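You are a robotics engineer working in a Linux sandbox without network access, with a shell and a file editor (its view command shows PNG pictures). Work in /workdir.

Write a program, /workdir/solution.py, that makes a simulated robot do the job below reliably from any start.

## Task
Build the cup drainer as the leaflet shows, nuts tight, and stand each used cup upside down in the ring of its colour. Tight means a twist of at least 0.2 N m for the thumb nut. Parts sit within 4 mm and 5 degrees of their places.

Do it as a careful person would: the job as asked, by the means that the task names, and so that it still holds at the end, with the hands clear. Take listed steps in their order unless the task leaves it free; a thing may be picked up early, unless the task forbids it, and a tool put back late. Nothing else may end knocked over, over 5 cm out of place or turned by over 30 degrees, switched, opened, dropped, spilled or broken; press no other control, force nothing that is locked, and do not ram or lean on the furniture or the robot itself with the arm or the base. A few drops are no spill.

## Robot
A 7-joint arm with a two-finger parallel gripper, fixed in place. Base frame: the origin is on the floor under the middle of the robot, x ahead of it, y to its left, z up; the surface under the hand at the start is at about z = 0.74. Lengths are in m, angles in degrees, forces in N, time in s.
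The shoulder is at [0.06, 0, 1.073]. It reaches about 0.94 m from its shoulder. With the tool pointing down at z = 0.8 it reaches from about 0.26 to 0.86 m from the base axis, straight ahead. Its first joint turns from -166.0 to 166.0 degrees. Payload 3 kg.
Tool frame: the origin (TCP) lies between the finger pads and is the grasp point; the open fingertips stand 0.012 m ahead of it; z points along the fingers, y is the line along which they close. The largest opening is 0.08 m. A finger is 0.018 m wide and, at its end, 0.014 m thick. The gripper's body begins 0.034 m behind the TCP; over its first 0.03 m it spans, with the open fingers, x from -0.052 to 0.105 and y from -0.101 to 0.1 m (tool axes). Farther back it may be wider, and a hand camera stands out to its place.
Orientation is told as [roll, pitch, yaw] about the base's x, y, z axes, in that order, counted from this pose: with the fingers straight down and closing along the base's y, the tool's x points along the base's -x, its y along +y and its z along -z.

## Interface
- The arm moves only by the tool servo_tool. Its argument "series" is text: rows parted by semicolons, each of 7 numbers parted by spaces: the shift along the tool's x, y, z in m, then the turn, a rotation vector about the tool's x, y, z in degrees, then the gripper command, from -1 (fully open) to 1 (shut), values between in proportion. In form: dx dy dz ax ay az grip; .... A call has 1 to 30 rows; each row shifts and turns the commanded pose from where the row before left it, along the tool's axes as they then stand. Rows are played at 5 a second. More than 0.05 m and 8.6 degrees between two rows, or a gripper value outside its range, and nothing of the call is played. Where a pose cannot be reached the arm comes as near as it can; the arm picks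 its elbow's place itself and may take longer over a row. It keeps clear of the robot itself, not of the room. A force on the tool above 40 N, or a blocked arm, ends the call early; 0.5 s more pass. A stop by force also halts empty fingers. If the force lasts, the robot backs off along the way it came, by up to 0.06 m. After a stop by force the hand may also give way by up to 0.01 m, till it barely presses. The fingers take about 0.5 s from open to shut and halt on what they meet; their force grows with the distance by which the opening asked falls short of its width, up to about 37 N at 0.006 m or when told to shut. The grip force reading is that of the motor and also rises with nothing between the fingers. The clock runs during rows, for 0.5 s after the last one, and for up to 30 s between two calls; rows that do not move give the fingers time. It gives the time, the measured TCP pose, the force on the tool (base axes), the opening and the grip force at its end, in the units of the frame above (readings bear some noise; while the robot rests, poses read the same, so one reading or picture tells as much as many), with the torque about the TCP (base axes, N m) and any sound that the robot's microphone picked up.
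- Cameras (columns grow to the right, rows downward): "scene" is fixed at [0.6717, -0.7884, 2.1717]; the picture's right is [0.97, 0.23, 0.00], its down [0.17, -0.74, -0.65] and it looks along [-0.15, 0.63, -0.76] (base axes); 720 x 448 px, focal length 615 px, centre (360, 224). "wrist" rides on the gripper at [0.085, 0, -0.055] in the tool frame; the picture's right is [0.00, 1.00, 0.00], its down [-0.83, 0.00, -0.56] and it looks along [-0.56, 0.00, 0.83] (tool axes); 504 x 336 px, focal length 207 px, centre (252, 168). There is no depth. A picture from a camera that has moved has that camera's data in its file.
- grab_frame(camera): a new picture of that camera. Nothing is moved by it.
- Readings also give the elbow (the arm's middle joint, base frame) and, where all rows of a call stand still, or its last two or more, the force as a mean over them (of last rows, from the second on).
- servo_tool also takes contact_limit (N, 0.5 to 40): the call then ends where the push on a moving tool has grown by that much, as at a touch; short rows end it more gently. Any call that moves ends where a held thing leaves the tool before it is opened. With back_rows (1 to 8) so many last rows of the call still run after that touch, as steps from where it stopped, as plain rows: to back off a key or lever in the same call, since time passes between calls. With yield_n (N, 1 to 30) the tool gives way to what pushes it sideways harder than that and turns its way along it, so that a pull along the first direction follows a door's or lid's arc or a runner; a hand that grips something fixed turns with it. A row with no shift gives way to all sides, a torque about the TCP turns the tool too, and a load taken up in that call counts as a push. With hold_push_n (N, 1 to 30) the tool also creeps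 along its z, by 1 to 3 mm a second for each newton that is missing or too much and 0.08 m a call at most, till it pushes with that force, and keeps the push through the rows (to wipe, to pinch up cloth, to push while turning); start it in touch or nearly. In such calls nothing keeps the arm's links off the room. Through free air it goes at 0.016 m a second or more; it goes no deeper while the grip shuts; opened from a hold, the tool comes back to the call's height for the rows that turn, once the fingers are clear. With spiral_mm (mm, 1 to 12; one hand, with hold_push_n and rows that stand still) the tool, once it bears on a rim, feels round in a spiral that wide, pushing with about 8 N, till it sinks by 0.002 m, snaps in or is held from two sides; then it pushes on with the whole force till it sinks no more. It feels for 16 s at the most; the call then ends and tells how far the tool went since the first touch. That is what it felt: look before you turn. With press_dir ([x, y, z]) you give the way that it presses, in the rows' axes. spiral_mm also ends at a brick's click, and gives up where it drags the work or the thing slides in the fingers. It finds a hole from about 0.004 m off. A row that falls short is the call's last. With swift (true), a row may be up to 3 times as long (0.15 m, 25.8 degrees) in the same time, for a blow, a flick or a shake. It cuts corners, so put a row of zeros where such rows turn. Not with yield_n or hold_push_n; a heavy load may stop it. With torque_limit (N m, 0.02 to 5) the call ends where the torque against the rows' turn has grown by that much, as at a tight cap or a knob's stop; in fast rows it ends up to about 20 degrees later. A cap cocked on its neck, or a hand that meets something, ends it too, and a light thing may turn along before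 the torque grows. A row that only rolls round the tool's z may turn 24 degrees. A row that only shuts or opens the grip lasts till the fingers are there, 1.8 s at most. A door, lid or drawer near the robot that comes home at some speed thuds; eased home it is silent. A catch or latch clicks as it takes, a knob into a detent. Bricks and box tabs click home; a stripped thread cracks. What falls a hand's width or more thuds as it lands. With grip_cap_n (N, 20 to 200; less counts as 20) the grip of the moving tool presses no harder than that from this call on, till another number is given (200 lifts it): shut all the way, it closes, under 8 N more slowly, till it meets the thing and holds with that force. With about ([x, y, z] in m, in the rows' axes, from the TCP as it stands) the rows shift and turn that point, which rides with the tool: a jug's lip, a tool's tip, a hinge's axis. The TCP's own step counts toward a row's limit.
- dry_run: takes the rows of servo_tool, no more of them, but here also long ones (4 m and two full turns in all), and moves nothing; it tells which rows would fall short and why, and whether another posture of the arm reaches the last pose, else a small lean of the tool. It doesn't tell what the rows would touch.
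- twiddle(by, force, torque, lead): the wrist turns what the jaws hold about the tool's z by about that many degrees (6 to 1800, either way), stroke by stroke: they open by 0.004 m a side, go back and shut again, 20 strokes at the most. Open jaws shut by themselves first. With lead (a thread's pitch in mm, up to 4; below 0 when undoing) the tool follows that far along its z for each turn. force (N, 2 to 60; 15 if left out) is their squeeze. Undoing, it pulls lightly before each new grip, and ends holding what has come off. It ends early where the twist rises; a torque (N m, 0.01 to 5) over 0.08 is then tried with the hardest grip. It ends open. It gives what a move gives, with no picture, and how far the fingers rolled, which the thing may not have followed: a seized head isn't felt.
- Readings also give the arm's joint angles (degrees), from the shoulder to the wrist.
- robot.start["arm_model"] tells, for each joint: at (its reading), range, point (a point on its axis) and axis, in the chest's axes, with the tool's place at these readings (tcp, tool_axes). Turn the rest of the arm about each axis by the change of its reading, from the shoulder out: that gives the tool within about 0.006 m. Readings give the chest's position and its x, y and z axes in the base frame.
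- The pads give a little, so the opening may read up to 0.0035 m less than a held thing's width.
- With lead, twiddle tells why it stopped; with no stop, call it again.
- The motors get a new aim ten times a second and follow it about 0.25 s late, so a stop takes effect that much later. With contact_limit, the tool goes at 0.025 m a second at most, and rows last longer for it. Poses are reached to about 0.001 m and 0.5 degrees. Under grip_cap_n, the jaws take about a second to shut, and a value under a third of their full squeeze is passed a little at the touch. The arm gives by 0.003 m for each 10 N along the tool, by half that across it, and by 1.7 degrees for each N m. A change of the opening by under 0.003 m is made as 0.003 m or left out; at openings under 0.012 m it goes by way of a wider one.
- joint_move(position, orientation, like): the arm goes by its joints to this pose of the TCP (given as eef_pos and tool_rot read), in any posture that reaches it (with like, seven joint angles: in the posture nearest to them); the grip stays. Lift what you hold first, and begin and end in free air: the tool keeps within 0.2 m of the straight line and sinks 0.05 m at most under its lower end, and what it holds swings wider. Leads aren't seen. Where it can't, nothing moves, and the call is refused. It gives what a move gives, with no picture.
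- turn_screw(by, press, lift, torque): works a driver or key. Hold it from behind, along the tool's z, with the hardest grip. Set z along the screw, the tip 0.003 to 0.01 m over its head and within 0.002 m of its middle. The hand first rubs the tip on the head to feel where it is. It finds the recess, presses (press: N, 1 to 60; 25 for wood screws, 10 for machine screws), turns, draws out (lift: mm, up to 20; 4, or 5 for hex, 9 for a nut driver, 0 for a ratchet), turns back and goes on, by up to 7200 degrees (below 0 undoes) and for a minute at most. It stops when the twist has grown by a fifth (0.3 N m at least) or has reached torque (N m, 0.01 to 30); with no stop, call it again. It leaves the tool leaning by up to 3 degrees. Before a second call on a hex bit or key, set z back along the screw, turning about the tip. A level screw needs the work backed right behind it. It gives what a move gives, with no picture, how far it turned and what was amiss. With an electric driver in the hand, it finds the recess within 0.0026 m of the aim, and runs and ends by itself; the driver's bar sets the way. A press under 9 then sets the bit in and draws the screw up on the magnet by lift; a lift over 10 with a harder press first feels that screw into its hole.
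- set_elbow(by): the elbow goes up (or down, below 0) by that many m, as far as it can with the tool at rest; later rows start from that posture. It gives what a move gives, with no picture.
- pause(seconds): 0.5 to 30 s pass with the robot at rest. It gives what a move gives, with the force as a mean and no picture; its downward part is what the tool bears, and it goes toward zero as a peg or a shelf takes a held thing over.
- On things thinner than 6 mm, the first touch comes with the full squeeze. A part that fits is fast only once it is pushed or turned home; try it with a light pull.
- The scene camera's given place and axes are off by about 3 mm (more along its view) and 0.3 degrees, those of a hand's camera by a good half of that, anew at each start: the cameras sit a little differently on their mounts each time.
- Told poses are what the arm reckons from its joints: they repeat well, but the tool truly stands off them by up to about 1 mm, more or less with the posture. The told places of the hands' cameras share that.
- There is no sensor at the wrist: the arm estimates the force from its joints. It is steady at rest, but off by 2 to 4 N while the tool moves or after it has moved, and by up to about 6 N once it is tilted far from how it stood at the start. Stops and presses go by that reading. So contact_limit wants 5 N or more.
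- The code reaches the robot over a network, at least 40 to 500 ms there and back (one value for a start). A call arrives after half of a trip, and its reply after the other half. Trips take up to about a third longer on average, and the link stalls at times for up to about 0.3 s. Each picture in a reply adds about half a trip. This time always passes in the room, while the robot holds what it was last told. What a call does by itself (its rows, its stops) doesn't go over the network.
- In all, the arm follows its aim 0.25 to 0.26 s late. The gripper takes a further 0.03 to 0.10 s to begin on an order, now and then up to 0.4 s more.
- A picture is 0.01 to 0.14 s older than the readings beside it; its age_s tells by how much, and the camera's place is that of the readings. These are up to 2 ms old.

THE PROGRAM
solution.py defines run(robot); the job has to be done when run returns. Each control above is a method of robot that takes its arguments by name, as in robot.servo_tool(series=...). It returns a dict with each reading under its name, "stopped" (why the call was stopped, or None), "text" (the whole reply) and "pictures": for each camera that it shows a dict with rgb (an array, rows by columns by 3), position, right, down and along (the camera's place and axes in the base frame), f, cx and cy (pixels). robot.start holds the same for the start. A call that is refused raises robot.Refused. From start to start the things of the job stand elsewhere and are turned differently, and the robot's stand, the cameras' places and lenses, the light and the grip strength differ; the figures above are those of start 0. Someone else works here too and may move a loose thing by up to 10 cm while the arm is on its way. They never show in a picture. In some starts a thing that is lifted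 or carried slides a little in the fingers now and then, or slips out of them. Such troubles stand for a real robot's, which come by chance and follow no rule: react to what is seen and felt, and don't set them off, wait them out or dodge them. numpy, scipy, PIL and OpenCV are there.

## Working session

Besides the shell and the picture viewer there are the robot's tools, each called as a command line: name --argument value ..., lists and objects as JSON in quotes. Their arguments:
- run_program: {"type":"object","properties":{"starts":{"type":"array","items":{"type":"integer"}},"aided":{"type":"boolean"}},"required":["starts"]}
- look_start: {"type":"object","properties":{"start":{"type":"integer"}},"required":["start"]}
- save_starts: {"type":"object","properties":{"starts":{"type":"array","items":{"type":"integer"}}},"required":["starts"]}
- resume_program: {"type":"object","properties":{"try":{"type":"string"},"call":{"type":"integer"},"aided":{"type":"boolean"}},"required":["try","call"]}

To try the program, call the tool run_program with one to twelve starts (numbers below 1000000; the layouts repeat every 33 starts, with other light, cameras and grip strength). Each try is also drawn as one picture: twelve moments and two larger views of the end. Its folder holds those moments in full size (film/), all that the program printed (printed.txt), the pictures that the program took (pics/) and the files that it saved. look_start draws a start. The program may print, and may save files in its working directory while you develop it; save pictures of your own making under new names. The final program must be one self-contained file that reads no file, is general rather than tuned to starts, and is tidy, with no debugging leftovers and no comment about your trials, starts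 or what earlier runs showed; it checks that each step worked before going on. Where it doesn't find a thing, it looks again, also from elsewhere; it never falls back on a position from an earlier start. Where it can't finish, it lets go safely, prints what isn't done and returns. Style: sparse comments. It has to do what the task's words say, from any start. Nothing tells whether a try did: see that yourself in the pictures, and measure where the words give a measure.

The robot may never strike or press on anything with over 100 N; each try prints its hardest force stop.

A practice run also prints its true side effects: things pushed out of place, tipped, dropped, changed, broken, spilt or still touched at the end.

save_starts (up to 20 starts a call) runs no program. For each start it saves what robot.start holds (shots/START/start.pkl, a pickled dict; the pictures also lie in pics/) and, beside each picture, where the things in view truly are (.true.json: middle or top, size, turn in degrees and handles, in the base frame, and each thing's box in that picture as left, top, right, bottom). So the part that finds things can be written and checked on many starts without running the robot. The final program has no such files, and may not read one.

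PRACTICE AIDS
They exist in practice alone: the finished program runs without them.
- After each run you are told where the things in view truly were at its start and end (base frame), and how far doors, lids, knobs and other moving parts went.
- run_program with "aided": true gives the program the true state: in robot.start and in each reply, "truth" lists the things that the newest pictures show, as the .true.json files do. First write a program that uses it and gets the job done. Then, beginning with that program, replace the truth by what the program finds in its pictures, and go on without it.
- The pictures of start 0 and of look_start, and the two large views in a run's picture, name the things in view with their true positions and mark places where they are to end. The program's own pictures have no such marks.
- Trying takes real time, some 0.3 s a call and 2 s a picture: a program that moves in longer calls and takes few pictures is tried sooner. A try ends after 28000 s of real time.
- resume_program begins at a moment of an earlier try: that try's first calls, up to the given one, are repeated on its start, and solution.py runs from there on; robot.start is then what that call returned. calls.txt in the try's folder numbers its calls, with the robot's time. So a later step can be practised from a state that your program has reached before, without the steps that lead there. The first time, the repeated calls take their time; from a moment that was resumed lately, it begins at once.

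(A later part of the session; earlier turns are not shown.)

```bash
cd /workdir; ls; ls src dev; wc -l src/*; cat src/g_job.py
```

```text
dev
pics
runs
shots
solution.py
solution_src.py
src
src_ctx3
start0
view
dev:
build.py
cm.py
col.py
fit0.py
fit1.py
geo.py
lib.py
lib0.py
log.py
m3.pkl
mk.sh
mkworlds.py
mock.py
mont.py
pk.py
sheet.py
sv.py
t1.py
t10.py
t11.py
t12.py
t13.py
t14.py
t15.py
t16.py
t17.py
t18.py
t19.py
t2.py
t20.py
t21.py
t22.py
t23.py
t24.py
t25.py
t26.py
t27.py
t28.py
t29.py
t3.py
t30.py
t31.py
t32.py
t33.py
t34.py
t35.py
t36.py
t37.py
t38.py
t39.py
t4.py
t40.py
t41.py
t42.py
t43.py
t44.py
t45.py
t46.py
t5.py
t6.py
t7.py
t8.py
t9.py
truths.py
worlds.pkl
x1.py
x10.py
x11.py
x12.py
x2.py
x20.py
x3.py
x4.py
x5.py
x6.py
x7.py
x8.py
x9.py
xlib.py

src:
a2_things.py
a_head.py
b_arm.py
c_view.py
d_find.py
e_world.py
f_plan.py
g_job.py
  175 src/a2_things.py
   59 src/a_head.py
  145 src/b_arm.py
   99 src/c_view.py
  295 src/d_find.py
  183 src/e_world.py
  326 src/f_plan.py
  531 src/g_job.py
 1813 total


# ---------------------------------------------------------------- the job

SURVEY = [(-0.15, 0), (0.0, -80), (0.1, 0), (0.15, 80), (0.38, 0)]
WIDE_SURVEY = SURVEY + [(0.6, 0), (0.3, 180), (-0.1, 180)]
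ROUND_THE_MAST = np.array([(65, -50, 75, 110), (75, -70, 45, 85), (72, -70, -5, 88), (45, -50, -5, 105), (45, -20, 0, 125)])
NUDGES = np.vstack([0 * UP, circle(0 * UP, 0.0018, 4)])
CUP_SQUEEZE = 7.0
NUT_TIGHT_AT = PLATE_ON_SPACERS + NUT.collar + NUT.height / 2


class Job:
    def __init__(self, robot):
        self.robot = robot
        self.arm = Arm(robot)
        self.world = World()
        self.planner = Planner(self.arm.chain, self.world)
        self.mount = np.zeros(6)
        self.views = {}
        self.held, self.hold, self.misses = None, None, 0
        self.placed = {}
        self.unexplored = []
        self.rechecked = set()
        self.spun = []

    # ---- moving

    def riding(self):
        hand = hand_balls(self.arm.width)
        return np.vstack([hand, self.hold.balls()]) if self.held else hand

    def obstacles(self):
        return self.world.solids(self.held) + self.unexplored

    def move(self, p, R=None):
        arm, R = self.arm, self.arm.aim_R if R is None else R
        stopped = arm.line(p, R)
        if not stopped and norm(arm.p - p) > 0.002:
            arm.aim, arm.aim_R = arm.p, arm.R
            stopped = arm.line(p, R)
        if stopped or norm(arm.p - p) > 0.005:
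            raise Trouble(stopped or "the hand fell short of its aim")

    def travel(self, p, R, q):
        arm = self.arm
        out, postures, into, bend = self.planner.path((arm.aim, arm.aim_R, arm.q), (p, R, q), self.riding(),
                                                      self.obstacles(), bool(self.held))
        if norm(out - arm.aim) > 0.001:
            self.move(out)
        legs = int(np.abs(postures[-1] - postures[0]).max() // 70) + 1
        cuts = np.linspace(0, len(postures) - 1, legs + (legs % 2 if bend else 0) + 1).round().astype(int)
        for first, last in zip(cuts, cuts[1:]):
            ps, Rs = arm.chain.forward(postures[first:last + 1])[:2]
            if last == cuts[-1]:
                ps[-1], Rs[-1] = into, R
            stopped = arm.swing(ps, Rs, postures[last])
            if stopped:
                raise Trouble(stopped)
        if norm(into - p) > 0.001 or norm(arm.p - p) > 0.002:
            self.move(p, R)

    def clear_mast(self):
        """An arm that is hooked behind the robot's mast is stood up and brought round it."""
        arm = self.arm
        if gaps(self.planner.arm_balls(arm.q[None]), [MAST]).min() > 0:
            return
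        for posture in ROUND_THE_MAST:
            q = np.r_[posture, 0, 75, arm.q[6]]
            stopped = arm.swing(*arm.chain.forward(q[None])[:2], q)
            if stopped:
                raise Trouble(stopped)

    def back_off(self):
        self.arm.line(self.arm.aim - BACK_OFF * self.arm.aim_R[:, 2])

    # ---- looking

    def look(self):
        arm = self.arm
        arm.wait(1)
        picture = self.robot.grab_frame(camera="wrist")["pictures"]["wrist"]
        if self.held:
            self.world.things[self.held] = self.hold.carried_by(arm.p, arm.R)
        return HandView(picture, self.mount, arm.p, arm.R, arm.width)

    def tour(self, stations, distance):
        """Pictures of the given points along the given bearings, as far as the arm gets there."""
        views = []
        for point, yaw in stations:
            try:
                self.travel(*self.planner.viewpoint(point, yaw, distance, self.riding(), self.obstacles()))
                views.append(self.look())
            except Trouble as trouble:
                print("No view:", trouble)
        if not views:
            raise Trouble("there is no place to look from")
        return views

    def look_round(self, point, yaws):
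        ahead = bearing(self.world.base.axes[:, 1])
        return self.tour([(point, ahead + yaw) for yaw in yaws], 0.3)

    def overview(self, stations):
        base = self.world.base
        return self.tour([(base.point([x, -0.03, -0.02]), bearing(base.axes[:, 1]) + yaw) for x, yaw in stations], 0.4)

    def survey(self):
        world, scene_mount = self.world, np.zeros(6)
        views = [View(self.robot.start["pictures"]["scene"], scene_mount)]
        self.unexplored = [Solid(0.85 * UP, np.eye(3), np.array([2, 2, 0.17]))]
        bearings = [0, 45, -45, 90, -90]
        while not world.find_base(views):
            if not bearings:
                raise Trouble("the drainer's base was not found")
            yaw = bearings.pop(0)
            views += self.tour([(0.6 * heading(yaw) + TABLE * UP, yaw)], 0.45)
        base = world.base
        self.unexplored = [Solid(base.point([0, y, 0]), base.axes, np.array([2, 0.5, top])) for y, top in ((0, 0.15), (0.68, 0.26))]
        views += self.overview(SURVEY)
        world.find_base(views, (self.mount, scene_mount))
        world.find_surroundings(views)
        missing = [name for name in PARTS if not self.find(name, views)]
        if missing:
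            views += self.overview(WIDE_SURVEY[len(SURVEY):])
            for name in missing:
                self.find(name, views)
        self.unexplored = []

    def find(self, name, views, near=None, least=FOUND):
        found = self.world.find(name, views, near, least)
        if found:
            self.views[name] = views
        return found

    def search(self, name):
        """Looks for a thing about its last place, then all over the table."""
        self.arm.jaws(0.08)
        if name in self.world.things:
            last = self.world.things[name].centre
            near = last * [1, 1, 0] + (self.world.floor(name, last) + 0.03) * UP
            views = self.look_round(near, (0, -70, 70))
            for other in self.loose():
                if other != name and self.moved(other, views):
                    self.find(other, views, self.world.things[other].centre)
            if self.find(name, views, near):
                return
        views = self.overview(WIDE_SURVEY)
        if not any(self.find(name, views, least=least) for least in (FOUND, GLIMPSED)):
            self.world.things.pop(name, None)
            raise Trouble(f"the {name} was not found")

    def moved(self, name, views):
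        world = self.world
        fit, shown = world.evidence(name, views, slack=0.003)
        return shown > (0.15 if name == "hopper" else 0.35) and fit < 0.35 and agreement(world.things[name], views, world.solids(name)) < 0.3

    def watch(self, name):
        """Looks closely at the thing to be taken; if it or a neighbour has moved, finds it again."""
        world, view = self.world, self.look()
        moved = {other: world.things[other].centre for other in self.loose() if other not in self.rechecked
                 and norm(world.things[other].centre - self.arm.p) < 0.28 and self.moved(other, [view])}
        if moved:
            self.back_off()
            for other, last in moved.items():
                self.search(other)
                if norm(world.things[other].centre - last) < 0.006:
                    self.rechecked.add(other)
            raise Trouble(f"not where it was: {', '.join(moved)}")
        views = self.views[name][-5:] + [view]
        thing, alone = world.fit(name, views), world.refit(name, [view])
        better = world.merit(name, [view], alone) > max(SEEN, world.merit(name, [view], thing) + 0.2)
        if better and norm(alone.centre - thing.centre) > 0.003:
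            views, thing = [view], alone
        self.views[name], world.things[name] = views, thing
        if thing.kind is NUT:
            world.things[name] = world.with_collar(name, views)

    def watch_hold(self, closely=False):
        """Measures how the held thing sits in the fingers."""
        world, arm, view = self.world, self.arm, self.look()
        self.check_grip()
        cup = self.hold.kind in CUPS
        thing = world.fit_in_hand(self.held, view.narrowed(arm.width / width_of(self.hold)) if cup else view, arm.p, arm.R)
        if cup and closely:
            thing = world.with_side_tilt(self.held, view.narrowed((arm.width - 0.0015) / width_of(self.hold)), thing, arm.p, arm.R)
        world.things[self.held], self.hold = thing, thing.seen_from(arm.p, arm.R)
        return view

    # ---- taking

    def check_grip(self):
        """If the fingers have lost their thing, finds it again."""
        arm, name, kind = self.arm, self.held, self.hold.kind
        low, high = (0.012, 0.028) if kind is HOPPER else (2 * kind.foot - 0.006, 2 * (kind.top + kind.lip) + 0.003)
        if low < arm.width < high and arm.squeeze > 1.5:
            return
        self.held = None
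        arm.jaws(opening_for(self.hold))
        self.back_off()
        self.search(name)
        raise Trouble(f"the {name} is not in the fingers")

    def grasp_pose(self, name, hold, R):
        p, R = tool_pose(self.world.things[name], hold, R)
        return p + max(0, 0.002 - headroom(posed(hand_balls(self.arm.width), p, R))) * UP, R

    def approach(self, name, hold, access):
        """Brings the open fingers round the thing."""
        arm = self.arm
        arm.jaws(opening_for(hold))
        self.travel(access.p - BACK_OFF * access.R[:, 2] + HOVER * UP, access.R, access.q)
        self.watch(name)
        p, R = self.grasp_pose(name, hold, access.R)
        if norm(p - access.p) > 0.006 or angle(R[:, 2], access.R[:, 2]) > 6:
            raise Trouble(f"the {name} lies differently")
        self.move(p - BACK_OFF * R[:, 2], R)
        arm.line(p, contact_limit=8)
        if norm(arm.p - p) > 0.004:
            self.back_off()
            self.search(name)
            raise Trouble(f"the fingers met something on the way to the {name}")
        self.watch(name)
        p, R = self.grasp_pose(name, hold, R)
        if norm(p - arm.aim) > 0.008 or angle(R[:, 2], arm.aim_R[:, 2]) > 10:
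            self.back_off()
            raise Trouble(f"the {name} lies differently")
        if norm(p - arm.aim) > 0.0015:
            arm.line(p, R, contact_limit=8)

    def grip_gently(self, hold):
        """Dents a cup by a few millimetres in one slow stroke: less is unsteady, and more would crack it."""
        arm = self.arm
        dent = np.interp(-dot(hold.centre, hold.axis), [0, 0.02, 0.027, 0.029], [0.003, 0.0046, 0.0046, 0.003])
        for more in (0, 0.0016):
            arm.jaws(opening_for(hold), grip_cap_n=20)
            arm.jaws(width_of(hold) - dent - more)
            arm.wait()
            if arm.squeeze > CUP_SQUEEZE:
                return

    def take(self, name, hold, access, lift):
        arm = self.arm
        self.approach(name, hold, access)
        seen = self.world.things[name].seen_from(arm.p, arm.R)
        if hold.kind in CUPS:
            self.grip_gently(seen)
        else:
            arm.shut()
        self.hold = seen.shifted((hold.centre - seen.centre) * Y).carried_by(0, alignment(seen.axis, seen.axis * [1, 0, 1]))
        self.held, self.misses = name, 0
        self.rechecked.clear()
        self.check_grip()
        self.move(arm.aim + lift * UP)

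    def fetch(self, name, goal):
        """Takes a thing in a hold that leads to its goal or, with no goal, to a resting place."""
        world, kind = self.world, PARTS[name]
        thing, holds = world.things[name], holds_of(kind)
        ends = [thing, thing.flipped()] if kind is SPACER else [thing]
        takes = [self.planner.access(end[None], holds, world.solids(name))[0] for end in ends]
        costs = np.array([take.cost for take in takes])
        if costs.min() == np.inf:
            return self.fetch_from_tight_spot(name)
        hold = self.planner.destination(name, goal, holds, costs.min(0) + holds.costs)[0]
        end = np.argmin(costs[:, hold])
        world.things[name] = ends[end]
        rods = world.base.point(patch(RODS, [0], 0))
        on_rod = kind in (SPACER, HOPPER) and norm((thing.balls()[:, None, :3] - rods)[..., :2]).min() < 0.022
        lowest = thing.centre[2] - (0.042 if kind is HOPPER else kind.depth(thing.axis[2]))
        self.take(name, holds.poses[hold], takes[end][hold], max(0.03, (ROD_TOP + 0.015 - lowest) * on_rod))

    def fetch_from_tight_spot(self, name):
        """Takes a thing that no usual hold gets at, or first a part that is in the way."""
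        world, planner = self.world, self.planner
        for ignored in [] if name == "hopper" else [[], self.movable(name)]:
            room, hold, access = planner.tight_access(world.things[name], world.solids(name, *ignored))
            if room > 0.003:
                hands = [posed(hand_balls(opening_for(hold)), access.p - back * access.R[:, 2] + up * UP, access.R) for back, up in STATIONS]
                swept = np.vstack([*hands, *planner.arm_balls(access.q[None])])
                in_the_way = [other for other in ignored if gaps(swept, world.things[other].solids()).min() < room]
                return self.fetch(in_the_way[0], None) if in_the_way else self.take(name, hold, access, 0.03)
        self.search(name)
        raise Trouble(f"the {name} is out of the hand's reach")

    def movable(self, name):
        return [other for other in self.loose() if other != name and self.effort(other) < 99]

    def loose(self):
        return [name for name in PARTS if name in self.world.things and name not in self.placed]

    def effort(self, name, *without):
        if name not in self.world.things:
            return 99
        return self.planner.effort(self.world.things[name], self.world.solids(name, *without))

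    def blocker(self, name, goal):
        """A loose part that has to go before this one can be taken and put, if there is one."""
        world, others = self.world, [other for other in self.loose() if other != name]

        def cost(*without):
            if goal is None:
                return self.effort(name, *without)
            place = goal.over(world.things[goal.on])
            seat = place.shifted(-goal.drop * UP).balls()
            taken = any(gaps(seat, world.things[other].solids()).min() < 0.001 for other in others if other not in without)
            return self.effort(name, *without) + self.planner.effort(place, world.solids(name, *without), goal.rise) + 99 * taken

        if cost() < cost(*others) + RESTAGING:
            return None
        centre = world.things[name].centre
        return min(self.movable(name), key=lambda other: cost(other) + 20 * norm(world.things[other].centre - centre), default=None)

    def shut_in(self, step):
        """A loose part that would be hard to take once this step is done, if there is one."""
        world, loose = self.world, self.loose()
        built = [solid for name in step for solid in finished(world.base)[name].solids()]
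        for name in loose:
            later = self.planner.effort(world.things[name], world.solids(*loose) + built)
            if name not in step and later > min(90, self.effort(name, *loose) + 2):
                return name
        return None

    # ---- putting

    def single_hold(self):
        hold = self.hold
        across = unit(np.cross(Y, hold.axis))
        poses = (hold if hold.kind is HOPPER else replace(hold, axes=np.array([across, np.cross(hold.axis, across), hold.axis]).T))[None]
        return Holds(poses, opening_for(poses), np.zeros(1))

    def deliver(self, goal):
        """Puts the held thing at its goal or, where this hold can't do that, down on the way."""
        self.watch_hold()
        self.misses += 1
        if self.misses > 6:
            return self.set_down()
        self.put(self.planner.destination(self.held, goal if self.misses < 6 else None, self.single_hold(), np.zeros(1), self.misses > 3)[1])

    def put(self, goal):
        arm, world, name = self.arm, self.world, self.held
        access = self.planner.access(goal.over(world.things[goal.on])[None], self.single_hold(), world.solids(name), goal.rise)[0, 0]
        if access.cost == np.inf:
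            raise Trouble(f"the {name} cannot be put there in this hold")
        self.travel(access.p + (goal.rise + 0.02) * UP, access.R, access.q)
        for nudge in NUDGES:
            view = self.watch_hold(closely=goal.rise > 0)
            place = goal.over(world.sighted(goal.on, view) if goal.rise else world.base)
            p, R = tool_pose(place, self.hold, access.R)
            if norm(p - access.p) > 0.012 or angle(R[:, 2], access.R[:, 2]) > 10:
                raise Trouble(f"the {name} has slid in the fingers")
            self.move(p + nudge + (goal.rise + 0.007) * UP, R)
            if self.lower(p + nudge, goal):
                return self.let_go(place.shifted(-goal.drop * UP))
            self.move(p + (goal.rise + 0.02) * UP)
        self.misses += 3
        raise Trouble(f"the {name} does not go into its place")

    def lower(self, p, goal):
        """Lowers the held thing till it bears; tells whether it got past the top of its rod or ring."""
        arm, kind = self.arm, self.hold.kind
        allowed = 0.5 * goal.rise if goal.drop else 0.004 if goal.rise else 0.008
        if kind in CUPS:
            arm.line(p - 0.002 * UP, step=0.002, contact_limit=5)
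        else:
            arm.line(p - (0 if goal.drop else 0.005) * UP, contact_limit=6)
            if goal.rise and arm.p[2] - p[2] > allowed:
                arm.feel_down()
        self.check_grip()
        if kind in CUPS and goal.rise:
            self.watch_hold()
            return self.in_place(self.held, goal)
        return arm.p[2] - p[2] < allowed

    def let_go(self, place):
        world, name = self.world, self.held
        self.held = None
        self.arm.jaws(opening_for(self.hold))
        self.arm.wait()
        world.things[name] = place
        self.back_off()
        self.move(self.arm.aim + HOVER * UP)
        self.views[name] = [self.look()]
        if not world.confirm(name, self.views[name], place):
            self.search(name)

    def set_down(self):
        """Lowers the held thing on to whatever is under it, and lets go."""
        arm = self.arm
        if not arm.line(arm.aim - headroom(posed(self.riding(), arm.aim, arm.aim_R)) * UP, step=0.004, contact_limit=6):
            arm.line(arm.aim - 0.004 * UP, step=0.002, contact_limit=5)
        self.let_go(self.hold.carried_by(arm.p, arm.R))

    # ---- the nuts

    def tighten(self, name, goal):
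        """Spins the nut down, then turns it home in the hardest grip."""
        arm, world = self.arm, self.world
        if self.spun.count(name) == 3:
            raise Trouble(f"the {name} does not take the thread")
        seat = goal.over(world.things["hopper"]).centre * [1, 1, 0] + NUT_TIGHT_AT * UP
        R = tool(bearing(world.base.axes[:, 0]) + np.array([0, 180]))
        q, reached = arm.chain.solve(np.tile(seat + 0.05 * UP, (2, 1)), R)
        best = np.argmin(np.abs(q[:, 6] + 90) + 1e3 * ~reached)
        R, q = R[best], q[best]
        arm.jaws(0.042)
        self.travel(seat + 0.05 * UP, R, q)
        self.spun.append(name)
        for _ in range(7):
            self.move(seat + 0.0145 * UP, R)
            stopped = arm.twiddle(by=720, lead=1.25, force=40, torque=0.3)
            arm.jaws(0.042)
            self.move(seat + 0.0145 * UP, turn(UP, (arm.q[6] - q[6]) / 2) @ arm.R)
            self.move(seat + 0.0145 * UP, R)
            tight = "torque" in (stopped or "") and self.turn_home(seat + 0.007 * UP, R)
            if tight:
                break
        self.move(seat + 0.05 * UP, R)
        self.views[name] = [self.look()]
        world.confirm(name, self.views[name], Thing(NUT, seat, np.eye(3)))
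        if not tight:
            self.search(name)
            raise Trouble(f"the {name} has not come tight")

    def turn_home(self, p, R):
        arm = self.arm
        arm.line(p, turn(UP, 30) @ R, contact_limit=8)
        arm.shut()
        gripped = abs(arm.width - 2 * NUT.foot) < 0.004
        stopped = arm.line(arm.aim, turn(UP, -30) @ R, turn_step=2.5, torque_limit=0.35)
        arm.jaws(0.042)
        return gripped and "torque" in (stopped or "")

    # ---- the steps

    def in_place(self, name, goal):
        thing, place = self.world.things[name], goal.over(self.world.things[goal.on])
        off = thing.centre - place.centre + goal.drop * UP
        if thing.kind is NUT:
            return norm(off[:2]) < 0.005 and -0.011 < off[2] < 0.006 and thing.tilt < 20
        skew = angle(thing.axes[:, 0], place.axes[:, 0]) if thing.kind is HOPPER else 0
        tilt = min(thing.tilt, 180 - thing.tilt) if thing.kind is SPACER else angle(thing.axis, place.axis)
        return norm(off[:2]) < 0.004 and abs(off[2]) < 0.004 and max(tilt, skew) < 4.5

    def advance(self, name, goal):
        """Does the next thing that brings a part to its goal or, with no goal, out of the way."""
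        if self.held == name:
            self.deliver(goal)
            return goal is None
        if self.held:
            self.deliver(None)
        elif name not in self.world.things:
            self.search(name)
        elif goal and self.in_place(name, goal):
            if PARTS[name] is NUT:
                self.tighten(name, goal)
            self.placed[name] = goal
            return True
        else:
            blocker = self.blocker(name, goal)
            self.fetch(*((blocker, None) if blocker else (name, goal)))
        return False

    def bring(self, name, goal):
        failures = 0
        for _ in range(30):
            self.planner.variety = 0.7 * max(0, failures - 1)
            try:
                if self.advance(name, goal):
                    return
            except Trouble as trouble:
                print("Retrying:", trouble)
                failures += 1 if name in self.world.things else 3
            if failures > 7 and not self.held:
                return

    def inspect(self):
        """Looks the drainer over; what is not in its place is to be done again."""
        world = self.world
        views = self.look_round(world.base.point([0, 0, 0.09]), (-50, 50))
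        for name, goal in list(self.placed.items()):
            if world.evidence(name, views)[1] < 0.8:
                continue
            del self.placed[name]
            if not (world.confirm(name, views, world.things[name]) and self.in_place(name, goal)):
                self.search(name)
            if self.in_place(name, goal):
                self.placed[name] = goal

    def do_step(self, step):
        """Places the step's parts, the easiest first."""
        for _ in range(4):
            name = self.shut_in(step)
            if name is None:
                break
            self.bring(name, None)
        waiting = [name for name in step if name not in self.placed]
        while waiting:
            name = min(waiting, key=self.effort)
            waiting.remove(name)
            self.bring(name, step[name])
        return all(name in self.placed for name in step)

    def build(self):
        self.clear_mast()
        self.survey()
        setbacks = 0
        while setbacks < 4:
            step = next((step for step in STEPS if not all(name in self.placed for name in step)), None)
            if step is None:
                return
            before = len(self.placed)
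            try:
                done = self.do_step(step)
                self.inspect()
            except Trouble as trouble:
                print("Retrying:", trouble)
                done = False
            setbacks += not done or len(self.placed) <= before


def run(robot):
    job = Job(robot)
    try:
        job.build()
        if job.held:
            job.set_down()
    except Trouble as trouble:
        print("Stopped:", trouble)
    undone = [name for step in STEPS for name in step if name not in job.placed]
    print("Not done: " + ", ".join(undone) if undone else "The drainer is built and the cups stand in their rings.")
```

```bash
cd /workdir; cat src/f_plan.py
```

```text
# ---------------------------------------------------------------- planning

BACK_OFF, HOVER = 0.055, 0.04
STATIONS = [(back, 0) for back in np.linspace(0, BACK_OFF, 4)] + [(BACK_OFF, HOVER)]
RESTAGING = 4.0
COLUMN = Solid(np.array([0.06, 0, 0.7]), np.eye(3), np.array([0.13, 0.13, 0.5]), 0.0)
MAST = Solid(np.array([-0.17, 0.17, 1.2]), np.eye(3), np.array([0.03, 0.03, 0.5]), 0.0)
FINGER = np.array([*((x, y, 0.009, 0.003) for x in (-0.006, 0.006) for y in (0.003, 0.011)),
                   (-0.003, 0.007, 0.001, 0.007), (0.003, 0.007, 0.001, 0.007),
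                   (0, 0.01, -0.01, 0.01), (0, 0.012, -0.022, 0.0115), (0, 0.014, -0.032, 0.012)])
PALM = np.vstack([balls_at(patch([-0.011, 0, 0.011], np.linspace(-0.091, 0.091, 11), -0.044), 0.013),
                  balls_at(patch([0], np.linspace(-0.077, 0.077, 7), -0.066), 0.03),
                  balls_at(patch([0], np.linspace(-0.07, 0.07, 5), -0.092), 0.038),
                  [(-0.041, 0, z, 0.019) for z in (-0.056, -0.08)],
                  [(0.092, 0, -0.066, 0.027), (0.07, 0, -0.085, 0.02), (0.045, 0, -0.1, 0.02)],
                  [(0, 0, z, 0.056) for z in (-0.13, -0.17, -0.21, -0.25)]])

# Rows of the offset along the wrist's axis, the share of the way to the elbow, and the radius.
FOREARM = np.array([(0, 0, 0.056), (0.045, 0, 0.052), (0.08, 0, 0.05), (0.08, 0.2, 0.048), (0.05, 0.4, 0.06),
                    (0, 0.45, 0.06), (0, 0.7, 0.075), (0, 1, 0.085)])


def hand_balls(width):
    finger = FINGER + [0, width / 2, 0, 0]
    return np.vstack([finger, finger * [1, -1, 1, 1], PALM])


def posed(balls, p, R):
    points = p[..., None, :] + balls[..., :3] @ np.swapaxes(R, -1, -2)
    return np.concatenate([points, np.broadcast_to(balls[..., 3:], (*points.shape[:-1], 1))], -1)


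def headroom(balls):
    return (balls[..., 2] - balls[..., 3]).min(-1) - TABLE


def tool_pose(thing, hold, near):
    """The tool pose, nearest to the given axes, at which the held thing has this pose."""
    R = thing.axes @ hold.axes.T if thing.kind is HOPPER else alignment(near @ hold.axis, thing.axis) @ near
    return thing.centre - R @ hold.centre, R


@dataclass
class Holds:
    """Poses of a thing in the tool's axes, with the opening that lets it go and a cost for each."""
    poses: Thing
    openings: np.ndarray
    costs: np.ndarray


def width_of(hold):
    """A round thing's diameter between the pads."""
    return 2 * hold.kind.radius(-dot(hold.centre, hold.axis))


def opening_for(hold):
    kind = hold.kind
    if kind is HOPPER:
        return 0.034 + 0 * hold.centre[..., 0]
    return np.minimum(0.08, 2 * kind.radius(0.012 - dot(hold.centre, hold.axis)) + 0.016)


@cache
def holds_of(kind):
    """The jaws close on the web between two of the hopper's rings, or across a round thing's axis."""
    if kind is HOPPER:
        side, yaw, lean = grid([-0.041, 0.041], [-90, 90], np.arange(-24, 25, 8))
        axes = tool(0, lean).transpose(0, 2, 1) @ turn(UP, yaw)
        poses = Thing(kind, -side[:, None] * axes[..., 0] - 0.001 * axes[..., 2], axes)
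        return Holds(poses, opening_for(poses), np.abs(lean) / 12)
    rows, shorts = [], [0, 0.005, 0.009] + [0.012] * (kind is NUT)
    for lean in [*range(-180, 180, 10)] + [-155] * (kind is NUT):
        axes, upright = tool(0, lean).T, np.cos(np.radians(lean))
        ends = [np.sign(upright)] if abs(upright) > 0.3 else [0]
        for end in [-1, 0, 1] if kind is SPACER and abs(upright) < 0.55 else ends:
            along = end * max(0, kind.height / 2 - 0.015) * axes[:, 2]
            clear = [short for short in shorts if gaps(PALM, Thing(kind, short * UP - along, axes).solids()).min() > 0]
            rows += [(short * UP - along, axes, (short / 0.007) ** 2) for short in (clear if kind.foot < 0.02 else clear[:1])]
    centres, axes, costs = map(np.array, zip(*rows))
    poses = Thing(kind, centres, axes)
    return Holds(poses, opening_for(poses), costs)


@dataclass
class Goal:
    """Where a thing is let go, in the axes of another; rise is the height at which it clears rod or ring."""
    pose: Thing
    on: str = "base"
    rise: float = 0.0
    drop: float = 0.0

    def over(self, bearer):
        return self.pose.carried_by(bearer.centre, bearer.axes)


def standing(kind, x, z, axis=UP):
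    return Thing(kind, np.array([x, 0, z]), axes_about(axis))


RODS = (-ROD_X, ROD_X)
STEPS = [
    {"beaker": Goal(standing(BEAKER, 0, BEAKER.height / 2), rise=0.006)},
    {name: Goal(standing(SPACER, x, 0.085), rise=0.0855, drop=0.0475) for name, x in zip(("first spacer", "second spacer"), RODS)},
    {"hopper": Goal(standing(HOPPER, 0, PLATE_ON_SPACERS - BASE_TOP), rise=0.058)},
    {name: Goal(standing(NUT, x, 0.0165), "hopper", rise=0.009) for name, x in zip(("first nut", "second nut"), RODS)},
    {kind.name: Goal(standing(kind, RING_X[kind.colour], kind.height / 2, -UP), "hopper", rise=0.008) for kind in CUPS},
]


def finished(base):
    """The poses of the parts in the finished drainer."""
    things = {"base": base}
    for step in STEPS:
        things.update({name: goal.over(things[goal.on]).shifted(-goal.drop * UP) for name, goal in step.items()})
    return {name: things[name] for name in PARTS}


@dataclass
class Access:
    """For each place and each hold, the best tool pose and posture, and their cost."""
    cost: np.ndarray
    p: np.ndarray
    R: np.ndarray
    q: np.ndarray

    def __getitem__(self, index):
        return Access(self.cost[index], self.p[index], self.R[index], self.q[index])


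class Planner:
    """Chooses holds, resting places and paths that keep hand and arm clear of everything."""

    def __init__(self, chain, world):
        self.chain, self.world = chain, world
        self.variety = 0.0
        self.random = np.random.default_rng(0)

    def arm_balls(self, q):
        _, _, points, axes = self.chain.forward(q)
        elbow, wrist, (aside, share, radius) = points[:, 3:4], points[:, 4:5], FOREARM.T[..., None]
        return balls_at(wrist + aside * axes[:, 5:6] + share * (elbow - wrist), radius)

    def room(self, q, balls, solids):
        """The least distance of the arm, and of the balls that ride on the tool, from anything."""
        riding = posed(balls, *self.chain.forward(q)[:2])
        everything = np.concatenate([riding, self.arm_balls(q)], 1)
        return np.min([gaps(everything, solids + [MAST]).min(1), headroom(everything), gaps(riding, [COLUMN]).min(1)], 0)

    def access(self, places, holds, solids, rise=0.0):
        """The empty hand comes and goes along its fingers; the laden one goes straight up and down."""
        shape = len(places.centre), len(holds.costs)
        measured = shape[1] == 1
        spins = [0] if places.kind is HOPPER else np.arange(0, 360, 10 if shape[0] == 1 else 20)
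        place, hold, spin = grid(range(shape[0]), range(shape[1]), spins)
        R = places.axes[place] @ turn(UP, spin) @ holds.poses.axes[hold].transpose(0, 2, 1)
        p = places.centre[place] - np.einsum("nij,nj->ni", R, holds.poses.centre[hold])
        tilt, roll = angle(R[..., 2], -UP), np.abs(angle(R[..., 1], UP) - 90)
        keep = np.flatnonzero((tilt < (76 if measured else 71)) & (roll < (32 if shape[0] == 1 else 5)))
        hands, gap = np.array([hand_balls(width) for width in holds.openings]), np.ones(len(p))
        for back, up in STATIONS + [(0, up) for up in np.arange(0.025, rise + 0.04, 0.025)]:
            balls = posed(hands[hold[keep]], p[keep] - back * R[keep, :, 2] + up * UP, R[keep])
            gap[keep] = np.minimum(gap[keep], gaps(balls, solids + [COLUMN], 0.025).min(1))
            keep = keep[(gap[keep] > 0.001) & (headroom(balls) > (-0.002 if measured else 0.0019))]
        cost = np.full(len(p), np.inf)
        q = np.zeros((len(p), 7))
        if len(keep):
            q[keep], reached = self.chain.solve(p[keep], R[keep])
            strain = self.chain.strain(q[keep])
            for offset in (HOVER * UP - BACK_OFF * R[keep, :, 2], (rise + 0.04) * UP):
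                raised, also = self.chain.solve(p[keep] + offset, R[keep], q[keep])
                reached, strain = reached & also, np.maximum(strain, self.chain.strain(raised))
            arm = self.arm_balls(q[keep])
            arm_gap = np.minimum(gaps(arm, solids).min(1), headroom(arm))
            total = strain + (tilt[keep] / (12 if rise else 40)) ** 2 + (tilt[keep] / 55) ** 8 + (roll[keep] / 15) ** 2
            total += 5 * np.exp(-gap[keep] / 0.005) + 5 * np.exp(-np.maximum(arm_gap, 0) / 0.01)
            total += self.variety * self.random.random(len(keep)) ** 0.3
            if rise and places.kind in CUPS:
                # The hold is least sure along the tool's x, and a cup stands best when it is off along the plate's axes.
                total += 3 * np.sin(np.radians(2 * spin[keep])) ** 2
            cost[keep] = np.where(reached & (arm_gap > 0.002), total, np.inf)
        best = cost.reshape(*shape, -1).argmin(2) + len(spins) * np.arange(shape[0] * shape[1]).reshape(shape)
        return Access(cost, p, R, q)[best]

    def tight_access(self, thing, solids):
        """Breeds holds on a round thing, skewed ones too, and postures with a swung elbow, for the most room to get at it.
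        Returns that room, the hold and the access."""
        kind, chain, random = thing.kind, self.chain, self.random
        spans = np.array([180, 180, {SPACER: 25, NUT: 8}.get(kind, 4), max(0, kind.height / 2 - 0.013), 0.003, 0.005])
        genes = random.uniform(-1, 1, (20000, 6))
        seeds = random.uniform(-1, 1, (len(genes), 7)) * [0, 0, 70, 0, 60, 0, 0]
        for generation, spread in enumerate(np.geomspace(0.2, 0.02, 12)):
            spin, lean, skew, along, aside, short = (genes * spans).T
            axes = tool(0, lean).transpose(0, 2, 1) @ turn(X, skew)
            holds = Thing(kind, np.stack([aside, 0 * aside, short + 0.005], 1) - along[:, None] * axes[..., 2], axes)
            R = thing.axes @ turn(UP, spin) @ axes.transpose(0, 2, 1)
            p = thing.centre - np.einsum("nij,nj->ni", R, holds.centre)
            hand = posed(hand_balls(opening_for(holds).max()), p, R)
            room = np.minimum(gaps(hand[:, -len(PALM):], thing.solids()).min(1) + 0.005, 4 * headroom(hand))
            keep = np.argsort(-room)[:3000]
            for back, up in STATIONS + [(0, 0.03)]:
                moved = hand[keep] + np.c_[up * UP - back * R[keep, :, 2], 0 * keep][:, None]
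                room[keep] = np.minimum(room[keep], gaps(moved, solids + [COLUMN], 0.012).min(1))
            keep = keep[np.argsort(-room[keep])[:1200]]
            seed = seeds[keep] + (0 if generation else chain.first_guess(p[keep], R[keep]))
            q = chain.solve(p[keep], R[keep], np.clip(seed, chain.low, chain.high))[0]
            at, reached_axes = chain.forward(q)[:2]
            arm = self.arm_balls(q)
            room = np.min([room[keep], gaps(arm, solids).min(1), headroom(arm)], 0)
            room -= 2 * np.maximum(0, norm(at - p[keep]) + 0.2 * norm(reached_axes - R[keep]).max(1) - 0.0005)
            order = np.argsort(0.001 * (chain.strain(q) + norm(genes[keep, 2:] + [0, 0, 0, 1]) ** 2 / 2) - room)
            best = keep[order[0]]
            result = room[order[0]], holds[best], Access(0.0, p[best], R[best], q[order[0]])
            parents, change = np.repeat(order[:100], 12), spread * (np.arange(1200) % 12 > 0)[:, None]
            genes = genes[keep[parents]] + change * [0.4, 0.4, 3, 3, 3, 3] * random.normal(size=(1200, 6))
            genes[:, 2:] = np.clip(genes[:, 2:], -1, 1)
            seeds = q[parents] + change * [0, 0, 200, 0, 0, 0, 0] * random.normal(size=(1200, 7))
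        return result

    def effort(self, thing, solids, rise=0.0):
        """The cost of the best hold on a thing in this pose."""
        holds = holds_of(thing.kind)
        return min(99, (self.access(thing[None], holds, solids, rise).cost + holds.costs).min())

    def resting_places(self, thing, solids):
        """Stable poses in roomy spots, near the thing and well within the table, and a cost for each."""
        world, kind = self.world, thing.kind
        spots = world.base.point(patch(np.arange(-0.3, 0.63, 0.02), np.arange(-0.2, 0.3, 0.02), TABLE - BASE_TOP))
        room = np.minimum(gaps(balls_at(spots + 0.02 * UP, 0), solids, 0.1), world.inside(spots) + 0.01)
        on_mailer = (norm(spots[:, None] - world.mailer) < 0.03).any(1)
        costs = 20 * (0.1 - room) + 1.2 * on_mailer + (np.abs(norm(spots[:, :2]) - 0.6) / 0.2) ** 4
        costs += 3 * norm((spots - thing.centre)[:, :2]) + 5 * world.exposure(spots)
        if kind is HOPPER:
            axes = turn(UP, np.arange(0, 360, 15.0))
        else:
            # A nut that lay collar up can only be brought nearly on edge, and settles by itself.
            axes = stances([kind.lying_rise] + [-0.26] * (kind is NUT))
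        heights = PLATE_ON_TABLE - TABLE + 0 * axes[:, 2, 2] if kind is HOPPER else kind.depth(axes[:, 2, 2])
        rows = []
        for _ in range(12):
            spot = np.argmin(costs)
            for turned, height in zip(axes, heights):
                balls = Thing(kind, spots[spot] + height * UP, turned).balls()
                margin = world.inside(balls[:, :3]).min()
                rolling = (abs(turned[2, 2]) < 0.9) * (100 * max(0, 0.06 - margin) + 3 * (kind is SPACER))
                if gaps(balls, solids).min() > 0.015 and margin > 0.035:
                    rows.append((spots[spot] + height * UP, turned, costs[spot] + rolling))
            costs[norm(spots - spots[spot]) < 0.07] = 1e3
        if not rows:
            raise Trouble("there is no room on the table")
        centres, axes, costs = map(np.array, zip(*rows))
        return Thing(kind, centres, axes), costs

    def destination(self, name, goal, holds, before, regrip=False):
        """The best of the holds, given their costs so far, and where to go with it: to the goal,
        or to a resting place from which another hold leads on. With no goal, any resting place does."""
        solids, usual = self.world.solids(name), holds_of(PARTS[name])

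        def cost_at_goal(some):
            return self.access(goal.over(self.world.things[goal.on])[None], some, solids, goal.rise).cost[0]

        direct = before + (cost_at_goal(holds) if goal and not regrip else np.inf)
        if direct.min() < before.min() + RESTAGING + 1:
            return np.argmin(direct), goal
        later = solids + [solid for other, thing in finished(self.world.base).items() if other != name for solid in thing.solids()]
        places, place_costs = self.resting_places(self.world.things[name], later)
        there = self.access(places, usual, later).cost
        onward = place_costs + RESTAGING + (there + usual.costs).min(1)
        if goal:
            final, onward = cost_at_goal(usual), np.full(len(place_costs), np.inf)
            for _ in range(3):
                by_hold = np.minimum(final, (there + onward[:, None]).min(0))
                onward = place_costs + RESTAGING + (there + usual.costs + by_hold).min(1)
        staged = before + (there if holds is usual else self.access(places, holds, solids).cost) + onward[:, None]
        if min(direct.min(), staged.min()) == np.inf:
            raise Trouble(f"there is no way to put the {name} down")
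        if direct.min() <= staged.min():
            return np.argmin(direct), goal
        place, hold = np.unravel_index(np.argmin(staged), staged.shape)
        return hold, Goal(places[place].seen_from(self.world.base.centre, self.world.base.axes))

    def ways_out(self, p, R, q, balls, solids, must=False):
        """Straight lines from a pose into free air, the roomiest at least if one must: their costs, ends and postures."""
        up, out = grid([0.03, 0.06, 0.1, 0.15, 0.21, 0.28], [0, -0.6, 0.6])
        ends = p + np.vstack([0 * UP, up[:, None] * (UP + out[:, None] * unit(p * [1, 1, 0])), -np.outer([0.06, 0.12], R[:, 2])])
        postures, reached = self.chain.solve(ends, np.tile(R, (len(ends), 1, 1)), np.tile(q, (len(ends), 1)))
        room = np.array([self.room(np.linspace(postures[0], end, 16), balls, solids) for end in postures])
        good = reached & (room[:, -1] > 0.02)
        good &= room.min(1) > min(room[0, 0], 0.008, room[good].min(1).max(initial=-1) if must else 1) - 0.002
        return [(1.5 * norm(end - p) - 0.5 * (end - p)[2], end, posture) for end, posture in zip(ends[good], postures[good])]

    def path(self, start, end, balls, solids, laden):
        """The end of a line out from the start, the postures to swing through, and the start of a line in."""
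        outs, ins = self.ways_out(*start, balls, solids, must=True), self.ways_out(*end, balls, solids)
        options = [(a[0] + b[0] + bend / 60, a, b, bend) for a in outs for b in ins for bend in (0, 8, 16, 28)]
        best = np.inf, None
        for cost, (_, out, first), (_, into, last), bend in sorted(options, key=lambda option: option[0]):
            if cost > best[0]:
                break
            n = int(np.radians(np.abs(last - first)) @ [0.7, 0.7, 0.4, 0.5, 0.25, 0.25, 0.15] / 0.025) + 6
            share = np.linspace(0, 1, n)[:, None]
            postures = first + share * (last - first) - bend * (1 - np.abs(2 * share - 1)) * np.eye(7)[1]
            if self.room(postures, balls, solids).min() > 0.018:
                if laden:
                    cost += 3 * max(0, 0.03 - self.world.inside(self.chain.forward(postures)[0]).min())
                best = min(best, (cost, (out, postures, into, bend)), key=lambda option: option[0])
        if best[1] is None:
            raise Trouble("there is no free path")
        return best[1]

    def viewpoint(self, point, yaw, distance, balls, solids):
        """A tool pose and posture from which the hand camera sees the point, if possible looking along the yaw."""
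        turned, tilt, farther = grid([0, -15, 15, -30, 30, -60, 60, -90, 90, 135, -135, 180], [-20, -5, 10, 25], [0, 0.05, 0.1])
        R = tool(yaw + turned, tilt)
        eyes = point - (distance + farther)[:, None] * (R @ CAMERA_LOOK)
        p = eyes - R @ CAMERA_AT
        q, reached = self.chain.solve(p, R)
        cost = self.chain.strain(q) + np.abs(turned) / 30 + (tilt + 20) / 20 + 20 * farther
        cost += self.variety * self.random.random(len(cost))
        cost += [4 * hidden(point, eye, solids) for eye in eyes]
        cost[~reached | (self.room(q, balls, solids) < 0.025)] = np.inf
        best = np.argmin(cost)
        if cost[best] == np.inf:
            raise Trouble("there is no place to look from")
        return p[best], R[best], q[best]
```

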